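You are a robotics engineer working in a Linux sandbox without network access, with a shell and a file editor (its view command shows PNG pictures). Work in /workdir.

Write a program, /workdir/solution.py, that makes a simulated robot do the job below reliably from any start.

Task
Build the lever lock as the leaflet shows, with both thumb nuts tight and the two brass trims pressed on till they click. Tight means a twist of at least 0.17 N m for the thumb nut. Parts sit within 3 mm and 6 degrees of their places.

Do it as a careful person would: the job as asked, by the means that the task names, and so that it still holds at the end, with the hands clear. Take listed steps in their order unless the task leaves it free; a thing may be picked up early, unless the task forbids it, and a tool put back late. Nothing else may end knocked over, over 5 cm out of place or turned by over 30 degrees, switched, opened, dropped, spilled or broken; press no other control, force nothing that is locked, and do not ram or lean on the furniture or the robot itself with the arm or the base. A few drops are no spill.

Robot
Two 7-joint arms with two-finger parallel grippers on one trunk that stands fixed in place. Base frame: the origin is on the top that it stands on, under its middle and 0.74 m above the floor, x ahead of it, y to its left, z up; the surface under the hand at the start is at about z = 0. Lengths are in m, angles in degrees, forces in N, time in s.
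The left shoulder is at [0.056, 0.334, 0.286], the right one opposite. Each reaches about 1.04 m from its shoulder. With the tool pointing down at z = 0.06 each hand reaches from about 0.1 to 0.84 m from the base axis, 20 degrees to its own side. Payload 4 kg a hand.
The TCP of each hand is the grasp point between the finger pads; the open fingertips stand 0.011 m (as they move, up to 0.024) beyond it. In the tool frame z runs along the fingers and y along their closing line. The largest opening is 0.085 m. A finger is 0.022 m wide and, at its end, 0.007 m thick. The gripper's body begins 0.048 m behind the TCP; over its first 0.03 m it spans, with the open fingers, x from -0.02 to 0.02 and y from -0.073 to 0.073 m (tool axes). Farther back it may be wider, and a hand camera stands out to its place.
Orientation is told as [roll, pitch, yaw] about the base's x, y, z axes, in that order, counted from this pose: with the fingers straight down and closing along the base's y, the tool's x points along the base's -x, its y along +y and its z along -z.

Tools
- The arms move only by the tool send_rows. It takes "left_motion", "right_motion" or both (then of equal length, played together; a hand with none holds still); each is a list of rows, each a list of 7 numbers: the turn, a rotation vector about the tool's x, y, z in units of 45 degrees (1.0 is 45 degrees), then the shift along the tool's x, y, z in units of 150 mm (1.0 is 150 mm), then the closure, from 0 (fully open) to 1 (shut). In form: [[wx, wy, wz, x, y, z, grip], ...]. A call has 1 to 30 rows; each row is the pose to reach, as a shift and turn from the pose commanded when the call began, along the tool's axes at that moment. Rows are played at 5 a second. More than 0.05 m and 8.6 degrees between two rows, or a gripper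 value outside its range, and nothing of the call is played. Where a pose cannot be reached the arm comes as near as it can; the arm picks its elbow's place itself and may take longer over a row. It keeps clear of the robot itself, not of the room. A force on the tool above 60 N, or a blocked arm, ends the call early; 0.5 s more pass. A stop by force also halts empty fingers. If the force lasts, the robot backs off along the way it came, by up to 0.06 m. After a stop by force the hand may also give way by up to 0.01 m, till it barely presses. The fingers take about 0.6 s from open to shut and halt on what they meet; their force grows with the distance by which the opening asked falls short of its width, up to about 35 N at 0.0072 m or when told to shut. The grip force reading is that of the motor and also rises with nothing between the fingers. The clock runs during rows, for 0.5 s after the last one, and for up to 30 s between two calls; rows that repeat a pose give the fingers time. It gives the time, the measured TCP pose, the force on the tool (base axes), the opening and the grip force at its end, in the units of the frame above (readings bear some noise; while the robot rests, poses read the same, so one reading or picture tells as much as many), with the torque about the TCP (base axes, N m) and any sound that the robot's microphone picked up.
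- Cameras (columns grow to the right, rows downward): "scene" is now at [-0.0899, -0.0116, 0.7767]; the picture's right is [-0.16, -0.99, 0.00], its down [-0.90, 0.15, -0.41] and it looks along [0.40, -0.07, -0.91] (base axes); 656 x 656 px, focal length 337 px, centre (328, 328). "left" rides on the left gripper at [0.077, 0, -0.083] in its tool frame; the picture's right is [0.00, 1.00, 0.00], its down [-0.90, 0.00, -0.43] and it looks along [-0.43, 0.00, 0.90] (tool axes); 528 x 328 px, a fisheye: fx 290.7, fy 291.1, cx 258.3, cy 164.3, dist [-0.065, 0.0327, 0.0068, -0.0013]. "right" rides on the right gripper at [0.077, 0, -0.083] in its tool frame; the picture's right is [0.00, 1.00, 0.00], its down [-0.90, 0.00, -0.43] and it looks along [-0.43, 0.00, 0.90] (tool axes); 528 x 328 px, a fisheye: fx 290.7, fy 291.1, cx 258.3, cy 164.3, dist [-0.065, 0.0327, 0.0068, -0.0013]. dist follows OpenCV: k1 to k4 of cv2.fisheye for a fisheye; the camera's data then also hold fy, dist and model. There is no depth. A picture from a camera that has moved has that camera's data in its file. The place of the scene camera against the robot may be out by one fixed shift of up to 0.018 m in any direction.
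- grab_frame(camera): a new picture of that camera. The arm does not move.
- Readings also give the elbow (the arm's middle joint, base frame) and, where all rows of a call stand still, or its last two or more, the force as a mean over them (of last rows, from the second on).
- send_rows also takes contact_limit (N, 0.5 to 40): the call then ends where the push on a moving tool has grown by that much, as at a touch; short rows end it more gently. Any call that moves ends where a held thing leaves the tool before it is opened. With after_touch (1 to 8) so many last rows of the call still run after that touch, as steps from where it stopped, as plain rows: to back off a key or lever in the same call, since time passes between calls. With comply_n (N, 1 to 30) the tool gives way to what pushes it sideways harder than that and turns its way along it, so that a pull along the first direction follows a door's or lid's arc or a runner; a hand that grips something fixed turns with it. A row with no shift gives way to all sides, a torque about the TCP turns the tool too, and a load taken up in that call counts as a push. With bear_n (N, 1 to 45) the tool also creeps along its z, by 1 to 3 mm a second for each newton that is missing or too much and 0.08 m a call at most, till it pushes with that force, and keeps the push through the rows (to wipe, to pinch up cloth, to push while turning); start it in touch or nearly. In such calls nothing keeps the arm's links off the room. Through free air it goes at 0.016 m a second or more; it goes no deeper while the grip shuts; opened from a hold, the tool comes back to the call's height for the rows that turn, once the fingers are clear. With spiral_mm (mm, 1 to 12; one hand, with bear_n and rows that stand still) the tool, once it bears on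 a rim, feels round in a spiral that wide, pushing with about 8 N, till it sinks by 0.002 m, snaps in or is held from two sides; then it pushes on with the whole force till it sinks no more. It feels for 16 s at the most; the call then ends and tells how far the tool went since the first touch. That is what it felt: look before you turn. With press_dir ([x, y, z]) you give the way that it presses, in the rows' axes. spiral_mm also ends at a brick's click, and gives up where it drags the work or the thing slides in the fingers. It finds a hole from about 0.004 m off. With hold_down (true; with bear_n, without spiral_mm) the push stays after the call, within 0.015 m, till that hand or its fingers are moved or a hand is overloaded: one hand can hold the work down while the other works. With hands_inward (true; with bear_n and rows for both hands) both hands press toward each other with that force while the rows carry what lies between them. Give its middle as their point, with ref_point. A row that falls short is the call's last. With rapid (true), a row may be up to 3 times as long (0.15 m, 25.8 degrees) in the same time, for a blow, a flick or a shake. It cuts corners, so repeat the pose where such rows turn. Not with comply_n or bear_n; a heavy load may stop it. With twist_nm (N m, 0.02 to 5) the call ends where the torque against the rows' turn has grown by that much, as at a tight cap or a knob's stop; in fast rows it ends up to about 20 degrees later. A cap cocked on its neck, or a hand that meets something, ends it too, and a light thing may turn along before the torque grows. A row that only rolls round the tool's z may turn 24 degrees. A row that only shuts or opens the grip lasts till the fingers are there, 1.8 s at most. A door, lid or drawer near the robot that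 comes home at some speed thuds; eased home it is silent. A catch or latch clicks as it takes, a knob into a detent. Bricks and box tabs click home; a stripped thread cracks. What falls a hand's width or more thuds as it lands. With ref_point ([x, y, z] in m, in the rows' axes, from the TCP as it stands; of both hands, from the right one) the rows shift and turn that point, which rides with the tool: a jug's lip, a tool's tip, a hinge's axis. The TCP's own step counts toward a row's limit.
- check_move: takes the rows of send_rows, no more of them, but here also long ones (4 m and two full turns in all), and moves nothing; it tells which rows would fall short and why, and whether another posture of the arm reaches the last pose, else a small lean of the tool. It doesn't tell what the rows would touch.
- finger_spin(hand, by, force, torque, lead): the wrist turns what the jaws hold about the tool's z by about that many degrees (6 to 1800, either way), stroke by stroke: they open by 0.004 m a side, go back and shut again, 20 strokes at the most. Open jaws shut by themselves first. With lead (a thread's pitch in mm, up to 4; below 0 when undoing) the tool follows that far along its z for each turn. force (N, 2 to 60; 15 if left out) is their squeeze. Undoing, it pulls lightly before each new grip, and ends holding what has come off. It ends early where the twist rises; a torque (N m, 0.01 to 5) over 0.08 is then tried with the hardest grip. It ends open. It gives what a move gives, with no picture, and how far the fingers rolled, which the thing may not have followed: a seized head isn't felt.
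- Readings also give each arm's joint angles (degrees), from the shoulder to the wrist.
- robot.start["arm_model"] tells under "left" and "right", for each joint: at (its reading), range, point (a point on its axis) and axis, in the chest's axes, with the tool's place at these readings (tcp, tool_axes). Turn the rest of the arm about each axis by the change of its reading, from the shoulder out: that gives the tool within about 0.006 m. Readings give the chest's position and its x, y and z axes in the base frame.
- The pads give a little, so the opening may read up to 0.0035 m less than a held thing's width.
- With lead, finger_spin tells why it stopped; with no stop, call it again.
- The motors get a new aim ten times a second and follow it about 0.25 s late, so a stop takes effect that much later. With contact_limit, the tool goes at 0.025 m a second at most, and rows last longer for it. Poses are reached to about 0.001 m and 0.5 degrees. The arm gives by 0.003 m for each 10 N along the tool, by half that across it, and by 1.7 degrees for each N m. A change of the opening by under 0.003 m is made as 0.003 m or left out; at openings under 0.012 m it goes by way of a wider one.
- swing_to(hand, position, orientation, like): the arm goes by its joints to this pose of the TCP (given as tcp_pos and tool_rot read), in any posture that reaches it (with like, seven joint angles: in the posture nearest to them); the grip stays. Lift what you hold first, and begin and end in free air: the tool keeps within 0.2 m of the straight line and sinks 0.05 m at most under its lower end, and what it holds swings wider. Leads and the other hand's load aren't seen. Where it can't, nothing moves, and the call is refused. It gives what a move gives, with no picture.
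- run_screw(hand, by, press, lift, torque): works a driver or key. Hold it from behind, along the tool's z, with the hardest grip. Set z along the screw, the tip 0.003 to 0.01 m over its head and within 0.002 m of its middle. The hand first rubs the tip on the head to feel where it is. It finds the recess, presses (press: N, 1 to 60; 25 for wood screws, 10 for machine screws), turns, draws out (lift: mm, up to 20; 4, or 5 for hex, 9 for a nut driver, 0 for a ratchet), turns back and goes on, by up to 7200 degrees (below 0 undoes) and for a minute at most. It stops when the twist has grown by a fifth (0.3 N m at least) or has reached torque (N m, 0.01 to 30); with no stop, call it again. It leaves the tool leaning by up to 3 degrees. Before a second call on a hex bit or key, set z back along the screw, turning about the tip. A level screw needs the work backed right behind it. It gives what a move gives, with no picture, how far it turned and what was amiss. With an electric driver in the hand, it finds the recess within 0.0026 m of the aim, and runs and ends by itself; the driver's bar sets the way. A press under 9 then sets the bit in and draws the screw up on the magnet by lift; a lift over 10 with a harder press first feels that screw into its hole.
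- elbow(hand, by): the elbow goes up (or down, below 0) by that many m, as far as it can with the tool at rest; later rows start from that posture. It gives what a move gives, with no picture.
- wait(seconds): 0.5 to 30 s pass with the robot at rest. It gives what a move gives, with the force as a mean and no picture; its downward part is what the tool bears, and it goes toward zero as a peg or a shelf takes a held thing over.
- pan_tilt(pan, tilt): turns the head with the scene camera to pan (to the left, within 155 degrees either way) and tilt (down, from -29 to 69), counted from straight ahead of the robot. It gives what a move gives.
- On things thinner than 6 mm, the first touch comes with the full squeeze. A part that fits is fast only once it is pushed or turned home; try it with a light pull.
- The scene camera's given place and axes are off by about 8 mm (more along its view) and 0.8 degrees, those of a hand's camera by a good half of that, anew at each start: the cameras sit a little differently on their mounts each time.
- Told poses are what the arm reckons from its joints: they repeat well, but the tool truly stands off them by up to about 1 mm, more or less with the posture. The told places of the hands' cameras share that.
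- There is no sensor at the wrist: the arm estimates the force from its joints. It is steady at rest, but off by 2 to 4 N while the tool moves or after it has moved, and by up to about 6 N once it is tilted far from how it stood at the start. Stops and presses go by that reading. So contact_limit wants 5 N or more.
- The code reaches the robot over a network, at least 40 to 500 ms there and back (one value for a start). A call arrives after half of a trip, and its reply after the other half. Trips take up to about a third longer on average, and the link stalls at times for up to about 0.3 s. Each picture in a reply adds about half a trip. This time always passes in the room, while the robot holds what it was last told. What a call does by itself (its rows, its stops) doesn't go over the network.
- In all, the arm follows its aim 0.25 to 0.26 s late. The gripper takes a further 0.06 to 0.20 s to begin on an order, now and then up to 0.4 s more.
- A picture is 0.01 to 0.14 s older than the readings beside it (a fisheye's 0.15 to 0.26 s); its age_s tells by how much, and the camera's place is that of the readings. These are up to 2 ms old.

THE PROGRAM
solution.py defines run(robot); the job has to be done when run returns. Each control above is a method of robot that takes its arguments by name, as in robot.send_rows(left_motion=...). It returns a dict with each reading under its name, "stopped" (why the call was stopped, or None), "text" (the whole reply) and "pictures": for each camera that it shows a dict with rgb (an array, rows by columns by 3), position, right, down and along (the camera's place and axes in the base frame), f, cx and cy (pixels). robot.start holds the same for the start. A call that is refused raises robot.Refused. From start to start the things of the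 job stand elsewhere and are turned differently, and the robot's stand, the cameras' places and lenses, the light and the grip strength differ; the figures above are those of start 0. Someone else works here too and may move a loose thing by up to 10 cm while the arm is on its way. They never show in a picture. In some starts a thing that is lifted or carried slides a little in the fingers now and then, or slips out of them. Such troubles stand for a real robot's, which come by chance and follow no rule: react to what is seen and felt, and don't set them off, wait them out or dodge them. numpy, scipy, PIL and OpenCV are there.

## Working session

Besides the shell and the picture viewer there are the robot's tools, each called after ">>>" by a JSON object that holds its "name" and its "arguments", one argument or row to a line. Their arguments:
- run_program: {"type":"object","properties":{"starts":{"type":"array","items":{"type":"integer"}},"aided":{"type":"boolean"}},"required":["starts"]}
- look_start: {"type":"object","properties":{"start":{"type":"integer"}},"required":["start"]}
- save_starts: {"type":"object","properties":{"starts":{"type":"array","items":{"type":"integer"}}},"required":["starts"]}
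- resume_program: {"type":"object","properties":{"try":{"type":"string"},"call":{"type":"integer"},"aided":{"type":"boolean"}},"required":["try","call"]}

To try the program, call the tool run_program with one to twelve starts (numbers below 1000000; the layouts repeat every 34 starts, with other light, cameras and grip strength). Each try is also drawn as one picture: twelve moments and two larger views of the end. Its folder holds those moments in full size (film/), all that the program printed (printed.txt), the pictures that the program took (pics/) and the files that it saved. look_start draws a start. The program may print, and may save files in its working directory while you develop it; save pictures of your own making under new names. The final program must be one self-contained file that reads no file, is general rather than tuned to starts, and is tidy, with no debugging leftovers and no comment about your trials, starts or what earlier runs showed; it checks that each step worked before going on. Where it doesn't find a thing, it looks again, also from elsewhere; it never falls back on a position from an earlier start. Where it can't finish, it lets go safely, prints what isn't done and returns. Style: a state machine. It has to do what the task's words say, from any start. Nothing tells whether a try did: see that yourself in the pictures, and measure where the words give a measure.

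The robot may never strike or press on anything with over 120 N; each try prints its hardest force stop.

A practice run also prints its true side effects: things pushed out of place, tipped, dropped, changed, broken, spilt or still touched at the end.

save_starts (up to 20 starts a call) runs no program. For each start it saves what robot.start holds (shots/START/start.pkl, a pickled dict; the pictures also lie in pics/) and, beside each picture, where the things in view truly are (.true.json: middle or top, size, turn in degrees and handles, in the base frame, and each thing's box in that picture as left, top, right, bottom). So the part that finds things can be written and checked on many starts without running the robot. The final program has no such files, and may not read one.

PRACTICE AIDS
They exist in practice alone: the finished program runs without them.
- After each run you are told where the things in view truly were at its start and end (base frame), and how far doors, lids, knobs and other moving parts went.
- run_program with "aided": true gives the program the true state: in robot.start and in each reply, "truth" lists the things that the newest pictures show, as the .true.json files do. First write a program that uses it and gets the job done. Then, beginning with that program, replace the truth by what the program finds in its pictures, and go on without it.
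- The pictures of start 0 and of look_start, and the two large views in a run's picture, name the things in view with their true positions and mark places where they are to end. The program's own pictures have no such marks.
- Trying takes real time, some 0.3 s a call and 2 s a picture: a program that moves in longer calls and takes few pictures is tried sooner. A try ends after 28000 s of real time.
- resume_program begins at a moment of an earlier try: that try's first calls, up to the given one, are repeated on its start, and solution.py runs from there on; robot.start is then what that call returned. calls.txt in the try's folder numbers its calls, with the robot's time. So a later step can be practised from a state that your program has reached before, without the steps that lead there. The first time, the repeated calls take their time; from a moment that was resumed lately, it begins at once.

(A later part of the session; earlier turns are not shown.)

```bash
cd /workdir && cat src/30_pictures.py
```

```text
# ----------------------------------------------------------------------------------------------
# Pictures, and fitting shapes to their edges
# ----------------------------------------------------------------------------------------------

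GAMMA = 2.2

# For each colour: the hue's middle and half-width, where saturation and brightness fade in and out,
# and the contrast with its surroundings that a thing of this colour shows.
COLOURS = {
    "brass": (57, 23, (0.04, 0.09, 2, 3), (25, 50, 300, 301), 0.22),
    "orange": (11, 11, (0.25, 0.38, 2, 3), (70, 110, 300, 301), 0.3),
    "red": (1, 12, (0.5, 0.65, 2, 3), (50, 80, 300, 301), 0.1),
    "blue": (212, 14, (0.55, 0.72, 2, 3), (70, 100, 300, 301), 0.1),
    "yellow": (47, 11, (0.1, 0.55, 2, 3), (70, 110, 300, 301), 0.1),
    "green": (145, 22, (0.4, 0.6, 2, 3), (45, 70, 300, 301), 0.1),
    "purple": (280, 25, (0.3, 0.5, 2, 3), (45, 70, 300, 301), 0.1),
    "white": (0, 360, (-1, 0, 0.2, 0.33), (70, 110, 300, 301), 0.25),
    "steel": (0, 360, (-1, 0, 0.2, 0.36), (40, 70, 300, 301), 0.25),
    "black": (0, 360, (-1, 0, 2, 3), (-1, 0, 85, 135), 0.3),
    "coil": (0, 360, (-1, 0, 0.25, 0.42), (40, 70, 300, 301), 0.18),
}


class Picture:
    """One frame with its camera; `pose` is the camera's place as far as it is known."""

    def __init__(self, data, camera, tool=None, opening=WIDE):
        self.camera, self.tool, self.opening = camera, tool, opening
        self.fingers = [] if tool is None else [(FINGER, pose) for pose in finger_poses(tool, opening)]
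        self.rgb = np.asarray(data["rgb"])
        self.image = self.rgb.astype(np.float32)
        self.focal = np.array([data["f"], data.get("fy", data["f"])], float)
        self.centre = np.array([data["cx"], data["cy"]], float)
        self.fisheye = np.array(data["dist"], float) if data.get("model") == "fisheye" else None
        axes = np.array([data["right"], data["down"], data["along"]], float).T
        self.told = shift(*np.array(data["position"], float) * 1000)
        self.told[:3, :3] = Rotation.from_matrix(axes).as_matrix()
        self.pose = self.told.copy()
        self.balls, self.tints = NO_LOAD, {}

    @property
    def eye(self):
        return self.pose[:3, 3]

    @property
    def grain(self):
        """How many mm of the bench under the camera a pixel spans."""
        return self.eye[2] / self.focal[0]

    def _bend(self, angle):
        k, square = self.fisheye, angle * angle
        return 1 + square * (k[0] + square * (k[1] + square * (k[2] + square * k[3])))

    def pixels(self, local):
        """Pixels of points given in the camera's axes."""
        if self.fisheye is None:
            return local[..., :2] / np.maximum(local[..., 2:], 1e-3) * self.focal + self.centre
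        off = length(local[..., :2]) + 1e-9
        angle = np.minimum(np.arctan2(off, local[..., 2]), 1.5)
        return local[..., :2] * (angle * self._bend(angle) / off)[..., None] * self.focal + self.centre

    def project(self, points):
        return self.pixels(apply(inverse(self.pose), points))

    def inside(self, pixels, border=2):
        size = np.array(self.rgb.shape[1::-1])
        return np.all((pixels >= border) & (pixels <= size - 1 - border), -1)

    def sample(self, pixels):
        flat = pixels.reshape(-1, pixels.shape[-2], 2).astype(np.float32)
        colours = cv2.remap(self.image, flat, None, cv2.INTER_LINEAR, borderMode=cv2.BORDER_REPLICATE)
        return colours.reshape(*pixels.shape[:-1], 3)

    def visible(self, shape, pose, others=()):
        """Indices of the shape's edge points in plain sight, and which of them are outlines."""
        index, outline = shape.visible(apply(inverse(pose), self.eye))
        shown = self.shows(apply(pose, shape.points[index]), others)
        return index[shown], outline[shown]

    def shows(self, points, others=()):
        """Which points are in the picture and hidden neither by the fingers nor by the other shapes."""
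        shown = self.inside(self.project(points), 3)
        shown[shown] = ~hidden_by((*self.fingers, *others), points[shown], self.eye)
        return shown

    def normals(self, points, tangents):
        pixels = self.project(points)
        along = unit(self.project(points + 0.1 * tangents) - pixels)
        return pixels, np.c_[along[:, 1], -along[:, 0]]

    def edges_near(self, pixels, normals, reach):
        """For each pixel, the signed distance to the likeliest edge across it, and its strength."""
        half = int(2 * (2 * reach + 1.5))
        steps = np.arange(-half, half + 1) / 2
        line = pixels[:, None] + normals[:, None] * steps[:, None]
        side = np.c_[-normals[:, 1], normals[:, 0]][:, None]
        colours = (self.sample(line) + self.sample(line + side) + self.sample(line - side)) / 3
        light = 255 * (colours / 255) ** GAMMA
        slope = light[:, 2:] - light[:, :-2] + 0.5 * np.pad(light[:, 4:] - light[:, :-4], ((0, 0), (1, 1), (0, 0)))
        strength = length(slope) / 2
        before, here, after = strength[:, :-2], strength[:, 1:-1], strength[:, 2:]
        level = colours[:, 2:-2].max(2) + 10
        plain = here * np.sqrt(128 / (level + 20)) / (GAMMA * (level / 255) ** (GAMMA - 1))
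        steps = steps[2:-2]
        worth = np.where((here >= before) & (here > after), plain, 0) * np.exp(-0.5 * (steps / reach) ** 2)
        pick = np.arange(len(pixels)), worth.argmax(1)
        a, b, c = before[pick], here[pick], after[pick]
        offset = steps[pick[1]] + 0.25 * (a - c) / np.minimum(a - 2 * b + c, -1e-6)
        return offset, np.where(worth[pick] > 0, plain[pick], 0)

    def edge_field(self):
        """Each pixel's edge direction as a doubled angle, of length 0 (flat) to 1 (a clear edge)."""
        smooth = cv2.GaussianBlur(self.image, (0, 0), 0.6)
        gx, gy = (cv2.Sobel(smooth, cv2.CV_32F, *order, scale=0.125) for order in ((1, 0), (0, 1)))
        xx, yy, xy = (gx * gx).sum(2), (gy * gy).sum(2), (gx * gy).sum(2)
        faint = 0.3 * (smooth.max(2) + 30)
        return np.dstack([xx - yy, 2 * xy]) / (xx + yy + faint)[..., None]

    def tint(self, colour):
        """For each pixel, from 0 to 1, how well it fits a small thing of this colour."""
        if colour and colour not in self.tints:
            image = self._wires[0] if colour == "coil" else self._smooth
            hue, saturation, value = cv2.split(cv2.cvtColor(image, cv2.COLOR_RGB2HSV))
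            middle, width, vivid, bright, stands_out = COLOURS[colour]
            wood = hue[(hue > 15) & (hue < 38) & (saturation > 0.25)]
            if colour == "brass":
                middle += (np.median(wood) if len(wood) > 0.03 * hue.size else 25) - 29
            tint = np.clip(0.5 + (width - np.abs(wrap(hue - middle))) / 5, 0, 1)
            tint *= np.interp(saturation, vivid, (0, 1, 1, 0)) * np.interp(value, bright, (0, 1, 1, 0))
            contrast = np.interp((self._blackness if colour == "black" else self._contrast) / stands_out, (0.5, 1), (0, 1))
            if colour == "coil":
                contrast = np.maximum(self._wires[1], np.interp(self.grain, (0.7, 1), (0, 0.7)) * contrast)
            self.tints[colour] = (tint * contrast).astype(np.float32)
        return self.tints.get(colour)

    def _smooth(self):
        return cv2.GaussianBlur(self.image, (0, 0), 0.7)

    def _contrast(self):
        """How much each pixel differs from the most similar ground near it."""
        ground = np.log(cv2.medianBlur(self.rgb, 2 * min(int(38 / self.grain), 70) + 1) + np.float32(15))
        own, reach = np.log(self._smooth + 15), int(14 / self.grain)
        return np.min([length(own - np.roll(ground, step, (0, 1))) for step in itertools.product((-reach, reach), repeat=2)], 0)

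    def _blackness(self):
        """How much darker and greyer each pixel is than the ground near it."""
        light = self._smooth.mean(2) + 15
        chroma = np.ptp(cv2.GaussianBlur(self.image, (0, 0), 1.0), axis=2) / (self._smooth.max(2) + 15)
        ground_light, ground_chroma = (cv2.resize(percentile_filter(layer[::8, ::8], rank, min(int(11 / self.grain), 20)), light.shape[::-1])
                                       for layer, rank in ((light, 25), (chroma, 40)))
        return 0.7 * np.maximum(np.log(ground_light / light), 0) + 1.5 * np.maximum(ground_chroma - chroma, 0)

    def _wires(self):
        """The colour of fine bright lines, and from 0 to 1 how clearly they alternate with dark ones."""
        reach = int(2.2 / self.grain + 0.9)
        kernel = cv2.getStructuringElement(cv2.MORPH_ELLIPSE, (2 * reach + 1, 2 * reach + 1))
        bright, dark = (cv2.morphologyEx(self.image, way, kernel) for way in (cv2.MORPH_CLOSE, cv2.MORPH_OPEN))
        above, below = (cv2.GaussianBlur(a.mean(2), (0, 0), 0.6 * reach) for a in (bright - self.image, self.image - dark))
        return bright, np.interp(np.minimum(above, below) / (self.image.mean(2) + 60), (0.018, 0.035), (0, 1))

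    def levelled(self, grain):
        """The picture as a coarser camera at the same place would take it looking straight down."""
        half = 160
        level = Picture({"rgb": np.zeros((2 * half, 2 * half, 3), np.uint8), "f": self.eye[2] / grain, "cx": half, "cy": half,
                         "right": (1, 0, 0), "down": (0, -1, 0), "along": -UP, "position": self.eye / 1000}, self.camera)
        pixels = self.project(level.on_plane(np.dstack(np.mgrid[:2 * half, :2 * half][::-1]).astype(float), 0))
        level.image = self.sample(pixels)
        level.edge_field *= self.inside(pixels, 4)[..., None]
        return level

    def silhouette(self, shape, pose, corner=(0, 0), size=None):
        """A mask of the shape, in the whole picture or in a window of it."""
        mask = np.zeros(self.rgb.shape[:2] if size is None else size[::-1], np.uint8)
        for rings, hole in shape.solids:
            rings = np.round((self.project(apply(pose @ inverse(shape.drawn), rings)) - corner) * 16).astype(np.int32)
            if hole:
                cv2.fillPoly(mask, [rings[-1]], 0, shift=4)
                continue
            ahead = np.roll(rings, -1, 1)
            for polygon in (*rings, *np.stack([rings[:-1], ahead[:-1], ahead[1:], rings[1:]], 2).reshape(-1, 4, 2)):
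                cv2.fillPoly(mask, [polygon], 1, shift=4)
        return mask

    def on_plane(self, pixels, z):
        """Where the rays through these pixels meet the level plane at height z."""
        rays = np.concatenate([(pixels - self.centre) / self.focal, np.ones_like(pixels[..., :1])], -1)
        if self.fisheye is not None:
            angle = bent = length(rays[..., :2]) + 1e-9
            for _ in range(6):
                angle = bent / self._bend(angle)
            rays[..., 2] = bent / np.tan(angle)
        rays = rays @ self.pose[:3, :3].T
        return self.eye + rays * (z - self.eye[2]) / np.minimum(rays[..., 2:], -1e-3)


def edge_equations(picture, shape, pose, frame, index, reach):
    """Normal equations for the small motion, in `frame`, that lays the shape's edges on the picture's."""
    points = apply(pose, shape.points[index])
    pixels, normals = picture.normals(points, shape.tangents[index] @ pose[:3, :3].T)
    offset, strength = picture.edges_near(pixels, normals, reach)
    weight = np.clip(strength / 15, 0, 1) ** 2 / (1 + (offset / (0.4 * reach)) ** 2) ** 2
    pull = np.sum((picture.project(points + 0.01 * frame[:3, :3].T[:, None]) - pixels) * normals, 2).T / 0.01
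    slopes = np.c_[pull, np.radians(np.cross(apply(inverse(frame), points), pull))]
    weight *= min(1.0, 150 / len(index)) / (0.5 * reach) ** 2
    return slopes.T @ (slopes * weight[:, None]), slopes.T @ (weight * offset)


def fit(pictures, shape, pose, spread, frame=None, others=(), reaches=(3, 2, 1.4, 1, 1)):
    """Fits the pose to the pictures' edges; it may stray by about `spread` along and round the axes of `frame`."""
    frame = shift(*pose[:3, 3]) if frame is None else frame
    prior = np.diag(1 / np.maximum(spread, 1e-3) ** 2)
    held, total = inverse(frame) @ pose, np.zeros(6)
    for count, reach in enumerate(reaches):
        if count % 3 == 0:
            shown = [picture.visible(shape, pose, others)[0] for picture in pictures]
        matrix, pull = prior.copy(), -prior @ total
        for picture, index in zip(pictures, shown):
            if len(index) > 5:
                more, harder = edge_equations(picture, shape, pose, frame @ shift(*total[:3]), index, reach)
                matrix, pull = matrix + more, pull + harder
        total += np.linalg.solve(matrix, pull)
        pose = frame @ nudge(total) @ held
    return pose


def agreement(picture, shape, pose, others=(), marked=None):
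    """The share of the shape's visible edges, or of the marked ones, that the picture bears out; 0 if too few show."""
    index, outline = picture.visible(shape, pose, others)
    if marked is not None:
        index, outline = index[marked[index]], outline[marked[index]]
    if len(index) < 12:
        return 0.0
    pixels, normals = picture.normals(apply(pose, shape.points[index]), shape.tangents[index] @ pose[:3, :3].T)
    offset, strength = picture.edges_near(pixels, normals, 1.0)
    good = np.clip(strength / 12, 0, 1) * np.exp(-0.5 * (offset / 0.7) ** 2)
    return float(np.average(good, weights=np.where(outline, 1.0, 0.4)))


def doubled(normals):
    return np.c_[normals[:, 0] ** 2 - normals[:, 1] ** 2, 2 * normals[:, 0] * normals[:, 1]]


def match(picture, shape, poses, radius, tint=None):
    """Slides the shape in each pose over the picture, by up to `radius` mm; gives scores and poses, best first.

    `tint` tells for each pixel, from 0 to 1, how well it fits the shape's colour."""
    layers = picture.edge_field if tint is None else np.dstack([picture.edge_field, tint])
    found = []
    for pose in poses:
        eye = apply(inverse(pose), picture.eye)
        index, outline = shape.visible(eye)
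        pixels, normals = picture.normals(apply(pose, shape.points[index]), shape.tangents[index] @ pose[:3, :3].T)
        middle = apply(pose, shape.points.mean(0))
        scale = picture.focal[0] / length(middle - picture.eye)
        slide, rim = int(radius * scale) + 1, max(2, int(2.5 * scale))
        corner = np.floor(pixels.min(0)).astype(int) - rim - 1
        size = np.ceil(pixels.max(0)).astype(int) - corner + rim + 2
        if size.max() > 2 * layers.shape[1]:
            continue
        weights = np.where(outline, 1.0, 0.4)
        template = np.zeros((size[1], size[0], layers.shape[2]), np.float32)
        cells = np.round(pixels - corner).astype(int)
        np.add.at(template[..., :2], (cells[:, 1], cells[:, 0]), doubled(normals) * (weights / weights.sum())[:, None])
        if tint is not None:
            body = picture.silhouette(shape, pose, corner, size)
            around = cv2.dilate(body, np.ones((2 * rim + 1, 2 * rim + 1), np.uint8)) - body
            template[..., 2] = 0.7 * body / body.sum() - 0.5 * around / around.sum()
        origin = np.float32([[1, 0, slide - corner[0]], [0, 1, slide - corner[1]]])
        window = cv2.warpAffine(layers, origin, tuple(map(int, size + 2 * slide)), flags=cv2.INTER_NEAREST)
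        _, score, _, best = cv2.minMaxLoc(cv2.matchTemplate(window, template, cv2.TM_CCORR))
        moved = picture.on_plane(picture.project(middle) + best - slide, middle[2])
        found.append((score, shift(*(moved - middle)) @ pose))
    return sorted(found, key=lambda item: -item[0])


def slides(picture, shape, pose, frame):
    """The likeliest poses of a held thing that may have slid along the pads and turned between them."""
    index, outline = picture.visible(shape, pose)
    if len(index) < 12:
        return []
    index, outline = (column[::len(index) // 200 + 1] for column in (index, outline))
    steps = np.arange(-12, 13) * 0.75
    shifts = np.array(list(itertools.product(steps, [0], steps)))
    found = []
    for angle in range(-24, 25, 3):
        turned = frame @ turn(y=angle) @ inverse(frame) @ pose
        points = apply(turned, shape.points[index])
        _, normals = picture.normals(points, shape.tangents[index] @ turned[:3, :3].T)
        pixels = picture.project(points + (shifts @ frame[:3, :3].T)[:, None]).astype(np.float32)
        field = cv2.remap(picture.edge_field, pixels, None, cv2.INTER_LINEAR)
        scores = np.average(np.sum(field * doubled(normals), 2), 1, np.where(outline, 1.0, 0.4))
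        found.append((scores.max(), shift(*frame[:3, :3] @ shifts[scores.argmax()]) @ turned))
    return [pose for _, pose in sorted(found, key=lambda item: -item[0])[:3]]


def measure_mount(frames, guess=None):
    """The hand camera's place in the tool's axes, from frames that show the wide open pads; and the fit's worth."""
    pictures = [Picture(frame, "hand") for frame in frames]
    camera = DOWN @ CAMERA_MOUNT
    for picture in pictures:
        picture.pose = camera
    if guess is None:
        grid = itertools.product((-6, -2, 2, 6), (-6, -2, 2, 6), range(-15, 16, 2))
        starts = [tool for _, tool in match(pictures[0], PADS, [shift(*camera[:3, :3] @ p) @ DOWN for p in grid], 3)[:5]]
    else:
        starts = [camera @ inverse(guess)]
    fits = []
    for tool in starts:
        roots = [(PAD_ROOTS, tool)]
        tool = fit(pictures, PADS, tool, [5, 5, 5, 1, 1, 1], others=roots, reaches=(3, 2, 2, 1.4, 1, 1, 1, 1, 1))
        fits.append((np.mean([agreement(picture, PADS, tool, roots) for picture in pictures]), tool))
    worth, tool = max(fits, key=lambda item: item[0])
    return inverse(tool) @ camera, worth
```

```bash
cd /workdir && cat src/40_finding.py
```

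```text
# ----------------------------------------------------------------------------------------------
# Finding things in pictures
# ----------------------------------------------------------------------------------------------

def case_guesses(picture):
    """Poses at which the picture may show the case, the likeliest first."""
    tiles = np.array(list(itertools.product(range(-100, 900, 130), range(-900, 950, 130), [0])), float)
    tiles = tiles[picture.inside(picture.project(tiles), 10)]
    found = [match(picture, CASE_OUTLINE, [planar(*tile, yaw) for yaw in range(0, 180, 6)], 75)[0] for tile in tiles]
    guesses = []
    for _, pose in sorted(found, key=lambda item: -item[0])[:5]:
        for flip in (0, 180):
            near = match(picture, CASE, [pose @ turn(z=flip + yaw) for yaw in (-3, 0, 3)], 12)[0][1]
            near = fit([picture], CASE, near, [10, 10, 3, 0, 0, 10])
            guesses.append((agreement(picture, CASE, near) + 0.15 * paper_behind(picture, near), near))
    return sorted(guesses, key=lambda item: -item[0])


def paper_behind(picture, case):
    """How bright the picture is where the leaflet stands behind a case in this pose, from 0 to 1."""
    x, z = np.meshgrid(np.linspace(-180, 180, 19), np.linspace(10, 150, 8))
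    pixels = picture.project(apply(case, np.dstack([x, LEAFLET_FOOT + z * np.tan(LEAFLET_SLOPE), z])))
    return float(np.median(picture.sample(pixels).min(2))) / 255


def locate(picture, shape, poses, radius, tint=None, others=(), step=10.0, tries=3):
    """The likeliest few poses of a thing that lies within `radius` of one of these, which are `step` degrees apart."""
    found = []
    for score, pose in match(picture, shape, poses, radius, tint)[:tries]:
        if score < 0.45 and len(poses) > 1 and tint is not None:
            break
        middle = apply(pose, shape.points.mean(0))
        about = [planar(*middle, yaw) @ shift(*-middle) @ pose for yaw in np.array([-0.4, -0.2, 0, 0.2, 0.4]) * step]
        pose = match(picture, shape, about, 6, tint)[0][1] if step else pose
        found.append(fit([picture], shape, pose, [2, 2, 0, 0, 0, 3], shift(*middle), others))
    return found


def large_things(picture, shape):
    """Poses at which a large flat thing may lie anywhere in the picture."""
    rough = match(picture.levelled(2.5), shape, [planar(*picture.eye[:2], 0, yaw) for yaw in range(0, 360, 5)], 330)
    return [locate(picture, shape, [pose @ turn(z=flip) for flip in (0, 180)], 20, step=8, tries=1)[0] for _, pose in rough[:2]]


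def patches(picture, colour, taken=0):
    """Points on the bench where the picture shows patches of this colour outside the `taken` pixels, the clearest first."""
    thinnest = np.ones([int({"coil": 3, "steel": 7}.get(colour, 4) / picture.grain) + 1] * 2)
    smooth = cv2.GaussianBlur(cv2.morphologyEx(picture.tint(colour) * (1 - taken), cv2.MORPH_OPEN, thinnest), (0, 0), 3 / picture.grain)
    rows, columns = np.nonzero((smooth == cv2.dilate(smooth, np.ones((5, 5)))) & (smooth > 0.25))
    order = np.argsort(-smooth[rows, columns])
    points = picture.on_plane(np.c_[columns, rows][order].astype(float), 12)
    return spaced(points[length(points - picture.eye) < 480], 18)


def lying_keys(picture, heights):
    """Points at which the picture may show the key lying flat at one of these heights, the likeliest first."""
    poses = [planar(*picture.eye[:2], z, yaw) @ rest for z in heights for rest in KEY.rests for yaw in range(0, 360, 8)]
    return spaced([apply(pose, KEY.middle) for _, pose in match(picture.levelled(1.5), KEY.shape, poses, 200)], 25)


def meet(pictures, kind, pose, radius):
    """Slides the part over each picture and puts it where the lines of sight meet; gives a score and that pose."""
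    middle, scores, points = apply(pose, kind.shape.points.mean(0)), [], []
    for picture in pictures:
        score, moved = (match(picture, kind.shape, [pose], radius, picture.tint(kind.colour)) or [(0, pose)])[0]
        scores.append(score)
        points.append(middle + (moved - pose)[:3, 3])
    rays = unit(np.array(points) - [picture.eye for picture in pictures])
    across = 1.002 * np.eye(3) - rays[:, None] * rays[..., None]
    point = np.linalg.solve(across.sum(0), np.einsum("nij,nj->i", across, points))
    miss = length(np.einsum("nij,nj->ni", across, point - points)).max()
    return np.mean(scores) - 0.04 * max(0, miss - 1), shift(*(point - middle)) @ pose


def attitudes(pictures, kind, point, radius, count):
    """The likeliest poses of a part that lies anyhow near the point: each on one of its sides, and tilted to fit best."""
    sides = [planar(*point, yaw) @ side @ shift(*-kind.middle) for side in kind.sides
             for yaw in np.arange(0, 360 / (kind.turns if abs(side[2, 2]) > 0.9 else 1), np.clip(400 / kind.radius, 8, 20))]
    begun = []
    for _, pose in sorted((meet(pictures, kind, pose, radius) for pose in sides), key=lambda item: -item[0]):
        if len(begun) < count and all(apart(pose @ twin, old)[1] > 35 for old in begun for twin in kind.twins):
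            begun.append(pose)
            best = meet(pictures, kind, pose, 5)
            for angle, axis in itertools.product((22, 14, 8), np.eye(3)):
                tilted = (best[1] @ kind.turned(*axis * way) for way in (angle, -angle))
                best = max(best, *(meet(pictures, kind, pose, 4) for pose in tilted), key=lambda item: item[0])
            yield pose, best[1]


def settled(kind, pose, relief):
    """The pose near this one in which the part lies lowest on the relief."""
    middle = apply(pose, kind.middle)
    tilts = Rotation.from_rotvec(grid(np.arange(-12, 13), np.arange(-12, 13), 0), degrees=True)
    points = (apply(pose, kind.shape.points[::2]) - middle) @ tilts.as_matrix().transpose(0, 2, 1)
    sinks = relief.headroom(points * (0.93, 0.93, 1) + middle)
    best = np.argmax(sinks - 0.3 * tilts.magnitude())
    return shift(*middle - sinks[best] * UP) @ turn(*tilts[best].as_rotvec(degrees=True)) @ shift(*-middle) @ pose


def likeness(picture, kind, pose, others=()):
    """How well the picture bears out a part in this pose, by its edges and its colour: 0 to 1."""
    shown = picture.shows(apply(pose, kind.shape.points[::4]), others).mean()
    edges = agreement(picture, kind.shape, pose, others)
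    if kind in BOARDS:
        top = np.dstack(np.meshgrid(*np.linspace(kind.shape.low, kind.shape.high, 12)[1:-1, :2].T, BOARD))
        red, _, blue = np.moveaxis(picture.sample(picture.project(apply(pose, top))), 2, 0)
        edges *= np.interp(np.mean(red > 1.25 * blue), (0.2, 0.5), (0.5, 1.05))
    if shown < 0.3 or kind.colour is None:
        return (1.5 if kind is KEY else 1.3) * edges * min(1.0, 0.2 + shown)
    body, tint = picture.silhouette(kind.shape, pose), picture.tint(kind.colour)
    rim = int(2 * picture.focal[0] / length(pose[:3, 3] - picture.eye)) + 1
    around = cv2.dilate(body, None, iterations=2 * rim) > cv2.dilate(body, None, iterations=rim // 2)
    colour = tint[body > 0].mean() - (0.5 if kind is FOLLOWER else 1) * tint[around].mean()
    return float(colour if kind is SPRING else (edges + colour) / 2) * min(1.0, 0.2 + shown)


def mottling(picture, pose):
    """How unevenly the top of a nut in this pose is lit; 0 if that face is not in sight."""
    points = np.concatenate([np.c_[arc(0, 0, radius), np.full(36, 13)] for radius in np.linspace(5, 9.2, 7)])
    points = points[picture.shows(apply(pose, points), [(NUT.shape, pose)])]
    if len(points) < 100:
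        return 0.0
    light = np.log(picture.sample(picture.project(apply(pose, points))).mean(1) + 20)
    x, y, _ = points.T
    terms = np.c_[np.ones(len(x)), x, y, x * x - y * y, x * y]
    return np.std(light - terms @ np.linalg.lstsq(terms, light, rcond=None)[0])


def evidence(pictures, kind, pose, others):
    """How well the pictures bear out a part in this pose. Either way up a nut has much the same outline, but its top is plain."""
    worth = np.mean([likeness(picture, kind, pose, others) for picture in pictures])
    if kind is NUT and len(pictures) > 1 and tilt_of(pose) < 45:
        worth -= np.interp(max(mottling(picture, pose) for picture in pictures), (0.012, 0.035), (0, 0.25))
    return worth


def either_side_up(pictures, kind, pose, others):
    """Of a part in this pose and the same turned over, the pose whose few telltale edges the pictures bear out."""
    over = TURNED_OVER[kind]
    marked = cdist(kind.shape.points, apply(over, kind.shape.points)).min(1) > 0.75
    poses = pose, fit(pictures, kind.shape, pose @ over, [1, 1, 0.3, 1, 1, 2], shift(*apply(pose, kind.middle)), others)
    return max(poses, key=lambda pose: sum(agreement(picture, kind.shape, pose, others, marked) for picture in pictures))


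def see_case(picture, guess, radius, others=(), shape=CASE):
    """The case's pose in the picture, sought within `radius` of the guess, and how well it fits."""
    if radius:
        yaws = np.arange(-(radius // 6), radius // 6 + 1) * 2
        guess = match(picture, CASE, [guess @ turn(z=yaw) for yaw in yaws], radius)[0][1]
    for spread in ([5, 5, 3, 0.5, 0.5, 3], [2, 2, 1, 0.3, 0.3, 1]):
        guess = fit([picture], shape, guess, spread, others=others)
    return guess, agreement(picture, shape, guess, others)


def see_spindle(pictures, held):
    """How far the held knob is turned from this pose, by the tip of its square spindle in these pictures.

    The spindle mirrors its surroundings: its faces, the edge between them and the ground have other colours in each."""
    first, pose = pictures[0], pictures[0].tool @ held
    if not first.shows(apply(pose, [(0, 0, 0), (0, 0, 3)]), [(KNOB_HEAD, pose)]).all():
        return 0.0
    near, head = (cv2.dilate(first.silhouette(shape, pose), None, iterations=margin)
                  for shape, margin in ((KNOB_SPINDLE, 3), (KNOB_HEAD, 2)))
    pixels, axis = np.argwhere(near > head)[:, ::-1], 10 * pose[:3, 2]
    light = np.hstack([(picture.image[near > head] / picture.image[near > head].mean()) ** 1.6 for picture in pictures])

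    def misfit(values):
        yaw, across, down, swell, sharpness = values
        tip = apply(pose @ turn(z=yaw), KNOB_SPINDLE.solids[0][0][0])
        tip = np.roll(tip, 1 - np.argmin(length(tip - first.eye)), 0)[:3]
        corners = first.project(np.r_[tip[:1] + axis, tip, tip[:0:-1] + axis]) + (across, down)
        normals = unit(corners[1:] - corners[[0, 1, 2, 3, 2]])[:, ::-1] * (-1, 1)
        beyond = np.tanh(np.exp(sharpness) * (pixels @ normals.T - np.sum(corners[1:] * normals, 1) - swell * (np.arange(5) < 4)))
        body = np.prod((1 - beyond[:, :4]) / 2, 1, keepdims=True)
        terms = np.c_[(1 - body) * np.c_[np.ones(len(pixels)), pixels - corners[2]], body * beyond[:, 4:] ** np.arange(3)]
        return np.r_[(light - terms @ np.linalg.lstsq(terms, light, rcond=None)[0]).ravel(), 0.15 * values[3:]]

    fits = (least_squares(misfit, [yaw, 0, 0, 0, 0], x_scale=[5, 1, 1, 1, 1], loss="soft_l1", f_scale=0.04, max_nfev=25)
            for yaw in (-30, -8, 8, 30))
    return wrap(min(fits, key=lambda result: result.cost).x[0], 90)


def see_held(picture, kind, held, trust):
    """The pose, in the tool's axes, of a part that was last known to be held in the given one.

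    A pose to which it may have slid must fit better by `trust`. The key shows too little of itself to tell."""
    grip, before = picture.tool @ shift(z=tip_depth(picture.opening) - 5), picture.tool @ held
    guesses = [before] if kind is KEY else [before, *slides(picture, kind.shape, before, grip)]
    fits = [fit([picture], kind.shape, guess, [1, 0.4, 0.7, 0.5, 1, 2], grip) for guess in guesses]
    worths = [likeness(picture, kind, pose) + trust * (rank == 0) for rank, pose in enumerate(fits)]
    note("held", np.array(worths))
    pose = fits[np.argmax(worths)]
    if kind is KNOB:
        pose = pose @ turn(z=yaw_of(inverse(pose) @ before))
    return inverse(picture.tool) @ pose


class Part:
    """A part as it was last seen, from where, and how sure that sighting is.

    One that has `strayed` need not rest in its usual way; `views` are the close pictures taken of it where it lies."""

    def __init__(self, kind, pose, worth=1.0, eye=None, strayed=False):
        self.kind, self.pose, self.worth, self.strayed, self.views = kind, pose, worth, strayed, []
        self.eye = self.middle + 200 * UP if eye is None else eye

    @property
    def distance(self):
        return length(self.eye - self.middle)

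    def seated(self, height):
        """The pose on the same line of sight in which the part rests at this height."""
        ray = self.eye - self.middle
        return shift(*ray * (height - apply(self.pose, self.kind.shape.points)[:, 2].min()) / ray[2]) @ self.pose

    @property
    def middle(self):
        return apply(self.pose, self.kind.middle)

    @property
    def points(self):
        return apply(self.pose, self.kind.shape.points[::3])

    def covers(self, picture, point):
        """Whether the picture shows this part where it would show the point."""
        return Delaunay(picture.project(self.points)).find_simplex(picture.project(point)) >= 0

    def overlaps(self, other):
        gap = length(self.middle - other.middle)
        if self.strayed or other.strayed:
            return self.kind is other.kind and gap < self.kind.radius
        if gap > self.kind.radius + other.kind.radius or (self.kind in BOARDS) != (other.kind in BOARDS):
            return False
        return any(np.mean(Delaunay(a.points[:, :2]).find_simplex(b.points[:, :2]) >= 0) > 0.2
                   for a, b in ((self, other), (other, self)))


class Bench:
    """What is known of the bench: the case with the parts fitted so far, the boards and the loose parts."""

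    SURE, DOUBTFUL = 0.55, 0.3

    def __init__(self, case, room):
        self.case, self.room = case, room
        self.fitted, self.loose, self.refuted, self.strayed = [], [], [], None

    @property
    def wanted(self):
        return BOARDS + [kind for kind, _ in STEPS[len(self.fitted):]]

    def of_kind(self, *kinds):
        return [part for part in self.loose if part.kind in kinds]

    def missing(self):
        """The kinds of which not all parts have been seen for sure."""
        sure = [part.kind for part in self.loose if part.worth > self.SURE]
        return [kind for kind in dict.fromkeys(self.wanted) if sure.count(kind) < self.wanted.count(kind)]

    def lock(self):
        """The case and the fitted parts, as shapes with their poses."""
        return [(CASE, self.case), *((kind.shape, pose) for kind, pose in self.fitted_in_place())]

    def fitted_in_place(self):
        return [(kind, self.case @ place) for kind, place in self.fitted]

    def assembly(self):
        return Assembly([(CASE, np.eye(4)), *((kind.shape, place) for kind, place in self.fitted)])

    def spots(self):
        """A grid of points over the part of the bench where parts may lie."""
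        spots = apply(self.case, grid(range(-480, 401, 30), range(-330, 391, 30), 8))
        return spots[(self.room.workplace(spots) > 10) & (self.room.robot(spots) > 10)]

    def things(self, without=None):
        """The lock and the loose parts, as shapes with their poses."""
        return self.lock() + [(part.kind.shape, part.pose) for part in self.loose if part is not without]

    def ours(self, points):
        """Which points lie on this kit's share of the bench."""
        x, y, _ = np.moveaxis(apply(self.room.back, points), -1, 0)
        return (x > -500) & (x < 410) & (y > -365) & (self.room.workplace(points) > 0) & (self.room.robot(points) > 0)

    def in_case(self, points):
        return np.all(np.abs(apply(inverse(self.case), points)[..., :2]) < (85, 73), -1)

    def support(self, kind, eye, point):
        """The heights at which a part seen from the eye in line with the point may rest, the likeliest first."""
        for board in self.of_kind(*BOARDS):
            top, shape = 2 * BOARD if board.kind is LEVER_BOARD and kind in LEVERS else BOARD, board.kind.shape
            share = (top + kind.middle[2] - point[2]) / (eye[2] - point[2])
            local = apply(inverse(board.pose), point + (eye - point) * share)
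            inside = min(*(local - shape.low)[:2], *(shape.high - local)[:2])
            if inside > -4:
                return [top] if inside > 4 else [top, 0]
        return [0]

    def share_shown(self, picture, part):
        points = part.points[::5]
        tall = [(other.kind.shape, other.pose) for other in self.of_kind(KEY, KNOB) if other is not part]
        return np.mean(picture.shows(points, [(CASE, self.case), *tall]) & self.room.in_sight(picture.eye, points, picture.balls))

    def rate(self, picture, kind, pose):
        part = Part(kind, pose, 0.0, picture.eye)
        if self.ours(part.points).mean() > 0.6 and self.in_case(part.points).mean() < 0.3:
            clear = self.room.in_sight(picture.eye, part.points[::5], picture.balls).mean()
            part.worth = likeness(picture, kind, pose, [(CASE, self.case)]) * (1 + clear) / 2
        return part

    def track(self, picture, part):
        """The part as the picture shows it, if it has hardly moved."""
        kind = part.kind
        if kind is KEY and tilt_of(part.pose) < 20 and self.of_kind(KEY_BOARD):
            pose = self.of_kind(KEY_BOARD)[0].pose @ KEY_STAND
            return self.rate(picture, KEY, fit([picture], KEY.shape, pose, [0.5, 0.5, 0, 0, 0, 1]))
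        pose = locate(picture, kind.shape, [part.pose], 6, picture.tint(kind.colour), [(CASE, self.case)], step=8 if kind.radius > 30 else 20)[0]
        return self.rate(picture, kind, pose)

    def recognise(self, picture, kind, point):
        """The part of this kind that best explains the patch at the point."""
        found = [Part(kind, np.eye(4), 0.0)]
        for height, (rank, rest) in itertools.product(self.support(kind, picture.eye, point), enumerate(kind.rests)):
            turns = kind.turns if abs(rest[2, 2]) > 0.99 else 1
            yaws = np.arange(0, 360 / turns, 15 if kind.radius < 25 else 10) if turns < ROUND else [0]
            middle = picture.on_plane(picture.project(point), height + apply(rest, kind.middle)[2])
            poses = [planar(*middle[:2], height, yaw) @ rest for yaw in yaws]
            for pose in locate(picture, kind.shape, poses, kind.radius, picture.tint(kind.colour), [(CASE, self.case)],
                               step=12 * (turns < ROUND), tries=2):
                found.append(self.rate(picture, kind, pose))
                found[-1].worth -= 0.05 * (rank > 0)
        return max(found, key=lambda part: part.worth)

    def measure(self, picture, part):
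        """The part as this close picture shows it, together with the earlier ones if it has not moved since."""
        now = self.track(picture, part)
        if part.kind.colour:
            anew = self.recognise(picture, part.kind, part.middle)
            now = anew if anew.worth > now.worth + 0.02 else now
        now.views = [picture, *(part.views if length(now.middle - part.middle) < 6 else [])]
        if len(now.views) > 1:
            now.pose = fit(now.views, part.kind.shape, now.pose, [2, 2, 0, 0, 0, 3], shift(*now.middle), [(CASE, self.case)])
        return now

    def confirm(self, picture, part):
        """The part, whose pose is well known, as this picture shows it."""
        pose = fit([picture], part.kind.shape, part.pose, [1.5, 1.5, 0, 0, 0, 2], shift(*part.middle), self.lock())
        return Part(part.kind, pose, likeness(picture, part.kind, pose, self.lock()))

    def work_out(self, pictures, kind, point, radius, count=6, without=None):
        """The part that best explains what the pictures show near the point, if it may lie anyhow and on anything."""
        things = self.lock() + [(part.kind.shape, part.pose) for part in self.loose
                                if part.worth > self.SURE and not part.strayed and part is not without]
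        relief, found = Relief(point, things), []

        def weigh(pose, at_rest):
            for spread in [[2, 2, 0.3, 0, 0, 4]] if at_rest else [[3, 3, 3, 6, 6, 6]] * 2:
                pose = fit(pictures, kind.shape, pose, spread, shift(*apply(pose, kind.middle)), things)
            if kind is SPRING:
                pose = pose @ kind.turned(x=-np.degrees(np.arctan2(pose[2, 1], pose[2, 2])))
            part = Part(kind, pose, 0.06 * at_rest - 0.04 * (kind.tilt(pose) > 140), pictures[-1].eye, strayed=True)
            sunk, gap = np.mean(relief.headroom(part.points[:, None]) < -2), relief.headroom(part.points, 1.5)
            part.worth += evidence(pictures, kind, pose, things)
            part.worth -= 0.8 * sunk + np.clip(0.015 * (gap - 2), 0, 0.25) + np.mean(~self.ours(part.points))
            found.append(part)

        def weigh_both(plain, tilted):
            weigh(tilted, False)
            for pose in (plain, found[-1].pose):
                weigh(meet(pictures[:1], kind, settled(kind, pose, relief), 6)[1], True)

        for poses in attitudes(pictures, kind, point, radius, count):
            weigh_both(*poses)
        if kind is KEY:
            weigh_both(*[max(found, key=lambda part: part.worth).pose @ turn(z=180)] * 2)
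        return max(found, key=lambda part: part.worth)

    def identify(self, pictures, part):
        """The part as these close pictures show it: as it was thought to lie, or anyhow near there or at a lead.

        The key stands only in a hole, and then shows so little that it is taken to be there until the fingers miss it."""
        kind, pose, lock = part.kind, part.pose, self.lock()
        if kind is KEY and tilt_of(pose) < 45:
            for hole in self.case @ dict(STEPS)[KEY], *(board.pose @ KEY_STAND for board in self.of_kind(KEY_BOARD)):
                if length((hole - pose)[:2, 3]) < 12 and not self.refutals(standing := Part(KEY, hole, strayed=True)):
                    return standing
            pose = level(pose, pose[2, 3]) @ KEY.rests[0]
        pose = fit(pictures, kind.shape, pose, [2, 2, 0, 0, 0, 4], shift(*apply(pose, kind.middle)), lock)
        found = [Part(kind, pose, evidence(pictures, kind, pose, lock), pictures[-1].eye, strayed=True)]
        for point in spaced([part.middle, *itertools.islice(self.leads(pictures[0], kind), 4)], 25):
            found.append(self.work_out(pictures, kind, point, 22, without=part))
            if max(sighting.worth for sighting in found) > (0.8 if kind is KEY else 0.65):
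                break
        note("identify", np.array([sighting.worth for sighting in found]))
        best = max(found, key=lambda sighting: sighting.worth - 0.15 * self.refutals(sighting))
        if kind in TURNED_OVER:
            best.pose = either_side_up(pictures, kind, best.pose, lock)
        return best

    def sits(self, pictures, kind, place):
        """The pose, in the case's axes, in which the pictures show the part in its place; None if they do not."""
        others, found = self.lock(), []
        for picture in pictures:
            case, _ = see_case(picture, self.case, 0, [(kind.shape, self.case @ place)], self.assembly())
            pose = fit([picture], kind.shape, case @ place, [1.5, 1.5, 0.5, 0.5, 0.5, 3], others=others)
            worth = agreement(picture, kind.shape, pose, others) + likeness(picture, kind, pose, others)
            note("sits", worth, (inverse(case @ place) @ pose)[:3, 3], rotation_vector(inverse(case @ place) @ pose))
            show(picture, [(self.assembly(), case), (kind.shape, pose)])
            found.append((worth, level(inverse(case) @ pose, place[2, 3])))
        worth, pose = max(found, key=lambda item: item[0])
        least = 1.15 if kind in (*LEVERS, *TRIMS, COVER) else 0.75
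        return pose if worth > least and np.all(apart(pose, place) < (2.6, 5)) else None

    def leads(self, picture, kind):
        """Points at which the picture may show a part of this kind that has strayed, the likeliest first."""
        if kind is COVER:
            points = [apply(pose, kind.middle) for pose in large_things(picture, kind.shape)]
        elif kind is KEY:
            points = lying_keys(picture, (2, LID + 3))[:6]
        else:
            known = self.fitted_in_place() + [(part.kind, part.pose) for part in self.loose if part.worth > self.SURE]
            alike = {"brass": "yellow", "yellow": "brass"}.get(kind.colour), kind.colour
            masks = [picture.silhouette(other.shape, pose) for other, pose in known if other.colour and other.colour in alike]
            taken = cv2.dilate(np.max([0 * picture.rgb[..., 0], *masks], 0), None, iterations=3)
            points = patches(picture, kind.colour, taken)
        for point in points:
            ray = picture.on_plane(picture.project(point), np.arange(80.0, 5, -2)[:, None])
            point = ray[np.argmax(np.r_[Relief(point, self.things()).headroom(ray[:-1, None]) < 6, True])]
            if self.ours(point) and self.room.in_sight(picture.eye, point[None], picture.balls) and picture.shows(point[None]):
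                yield point

    def search(self, picture, kinds):
        """Adds the parts of these kinds that the picture shows in places not yet accounted for."""
        for kind in kinds:
            if kind is KEY and self.of_kind(KEY_BOARD):
                self.add([self.track(picture, Part(KEY, KEY_STAND))])
            if kind is self.strayed:
                self.add([self.work_out([picture], kind, point, min(kind.radius, 40), 3)
                          for point in itertools.islice(self.leads(picture, kind), 5)])
            if kind.colour is None and kind is not KEY:
                self.add([self.rate(picture, kind, pose) for pose in large_things(picture, kind.shape)])
        for colour in COLOURS:
            if any(kind.colour == colour for kind in kinds):
                alike = [kind for kind in dict.fromkeys(self.wanted) if kind.colour == colour]
                points = patches(picture, colour)
                points = points[self.ours(points) & ~self.in_case(points) & picture.shows(points, [(CASE, self.case)])]
                for point in points[self.room.in_sight(picture.eye, points, picture.balls)][:12]:
                    sure = [part for part in self.loose if part.worth > self.SURE and part.kind not in BOARDS]
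                    if not any(part.covers(picture, point) for part in sure):
                        self.add([self.recognise(picture, kind, point) for kind in alike])

    def add(self, sightings):
        """Keeps the surest sightings that do not overlap, as many of each kind as are wanted."""
        for part in sightings:
            part.strayed = part.kind is self.strayed
        sightings, self.loose = self.loose + sightings, []
        for part in sorted(sightings, key=lambda part: -part.worth):
            room = self.wanted.count(part.kind) > len(self.of_kind(part.kind))
            if room and part.worth > self.DOUBTFUL + 0.25 * self.refutals(part) and not any(map(part.overlaps, self.loose)):
                self.loose.append(part)

    def refutals(self, part):
        """How often a sighting like this one has proved false."""
        return sum((old.kind, old.strayed) == (part.kind, part.strayed) and length(old.middle - part.middle) < 15
                   for old in self.refuted)

    def replace(self, part, *parts):
        self.loose = [*parts, *(other for other in self.loose if other is not part)]

    def refute(self, part):
        """Forgets a part that is not where it was thought to be."""
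        self.replace(part)
        self.refuted.append(part)

    def observe(self, picture, known=None):
        """Checks the known parts that the picture shows, but for the `known` one, and looks for the missing ones."""
        for part in sorted(self.loose, key=lambda part: part.kind not in BOARDS):
            distance = length(part.middle - picture.eye)
            steady = part is known or part.strayed
            if not steady and distance < max(part.distance, 260) and self.share_shown(picture, part) > 0.85:
                now = self.track(picture, part)
                if now.worth > min(part.worth, self.SURE) and now.distance < part.distance + 40:
                    part.pose, part.worth, part.eye = now.pose, now.worth, now.eye
                elif now.worth < self.DOUBTFUL + 0.1:
                    part.worth = min(part.worth, self.DOUBTFUL + 0.01)
        sought = []
        while kinds := [kind for kind in self.missing() if kind not in sought]:
            self.search(picture, kinds)
            sought += kinds
        for part in self.loose:
            heights = self.support(part.kind, part.eye, part.middle)
            steady = part is known or part.strayed or part.kind in BOARDS
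            if not steady and all(length(part.seated(z) - part.pose).max() > 1 for z in heights):
                part.pose = part.seated(heights[0])
```

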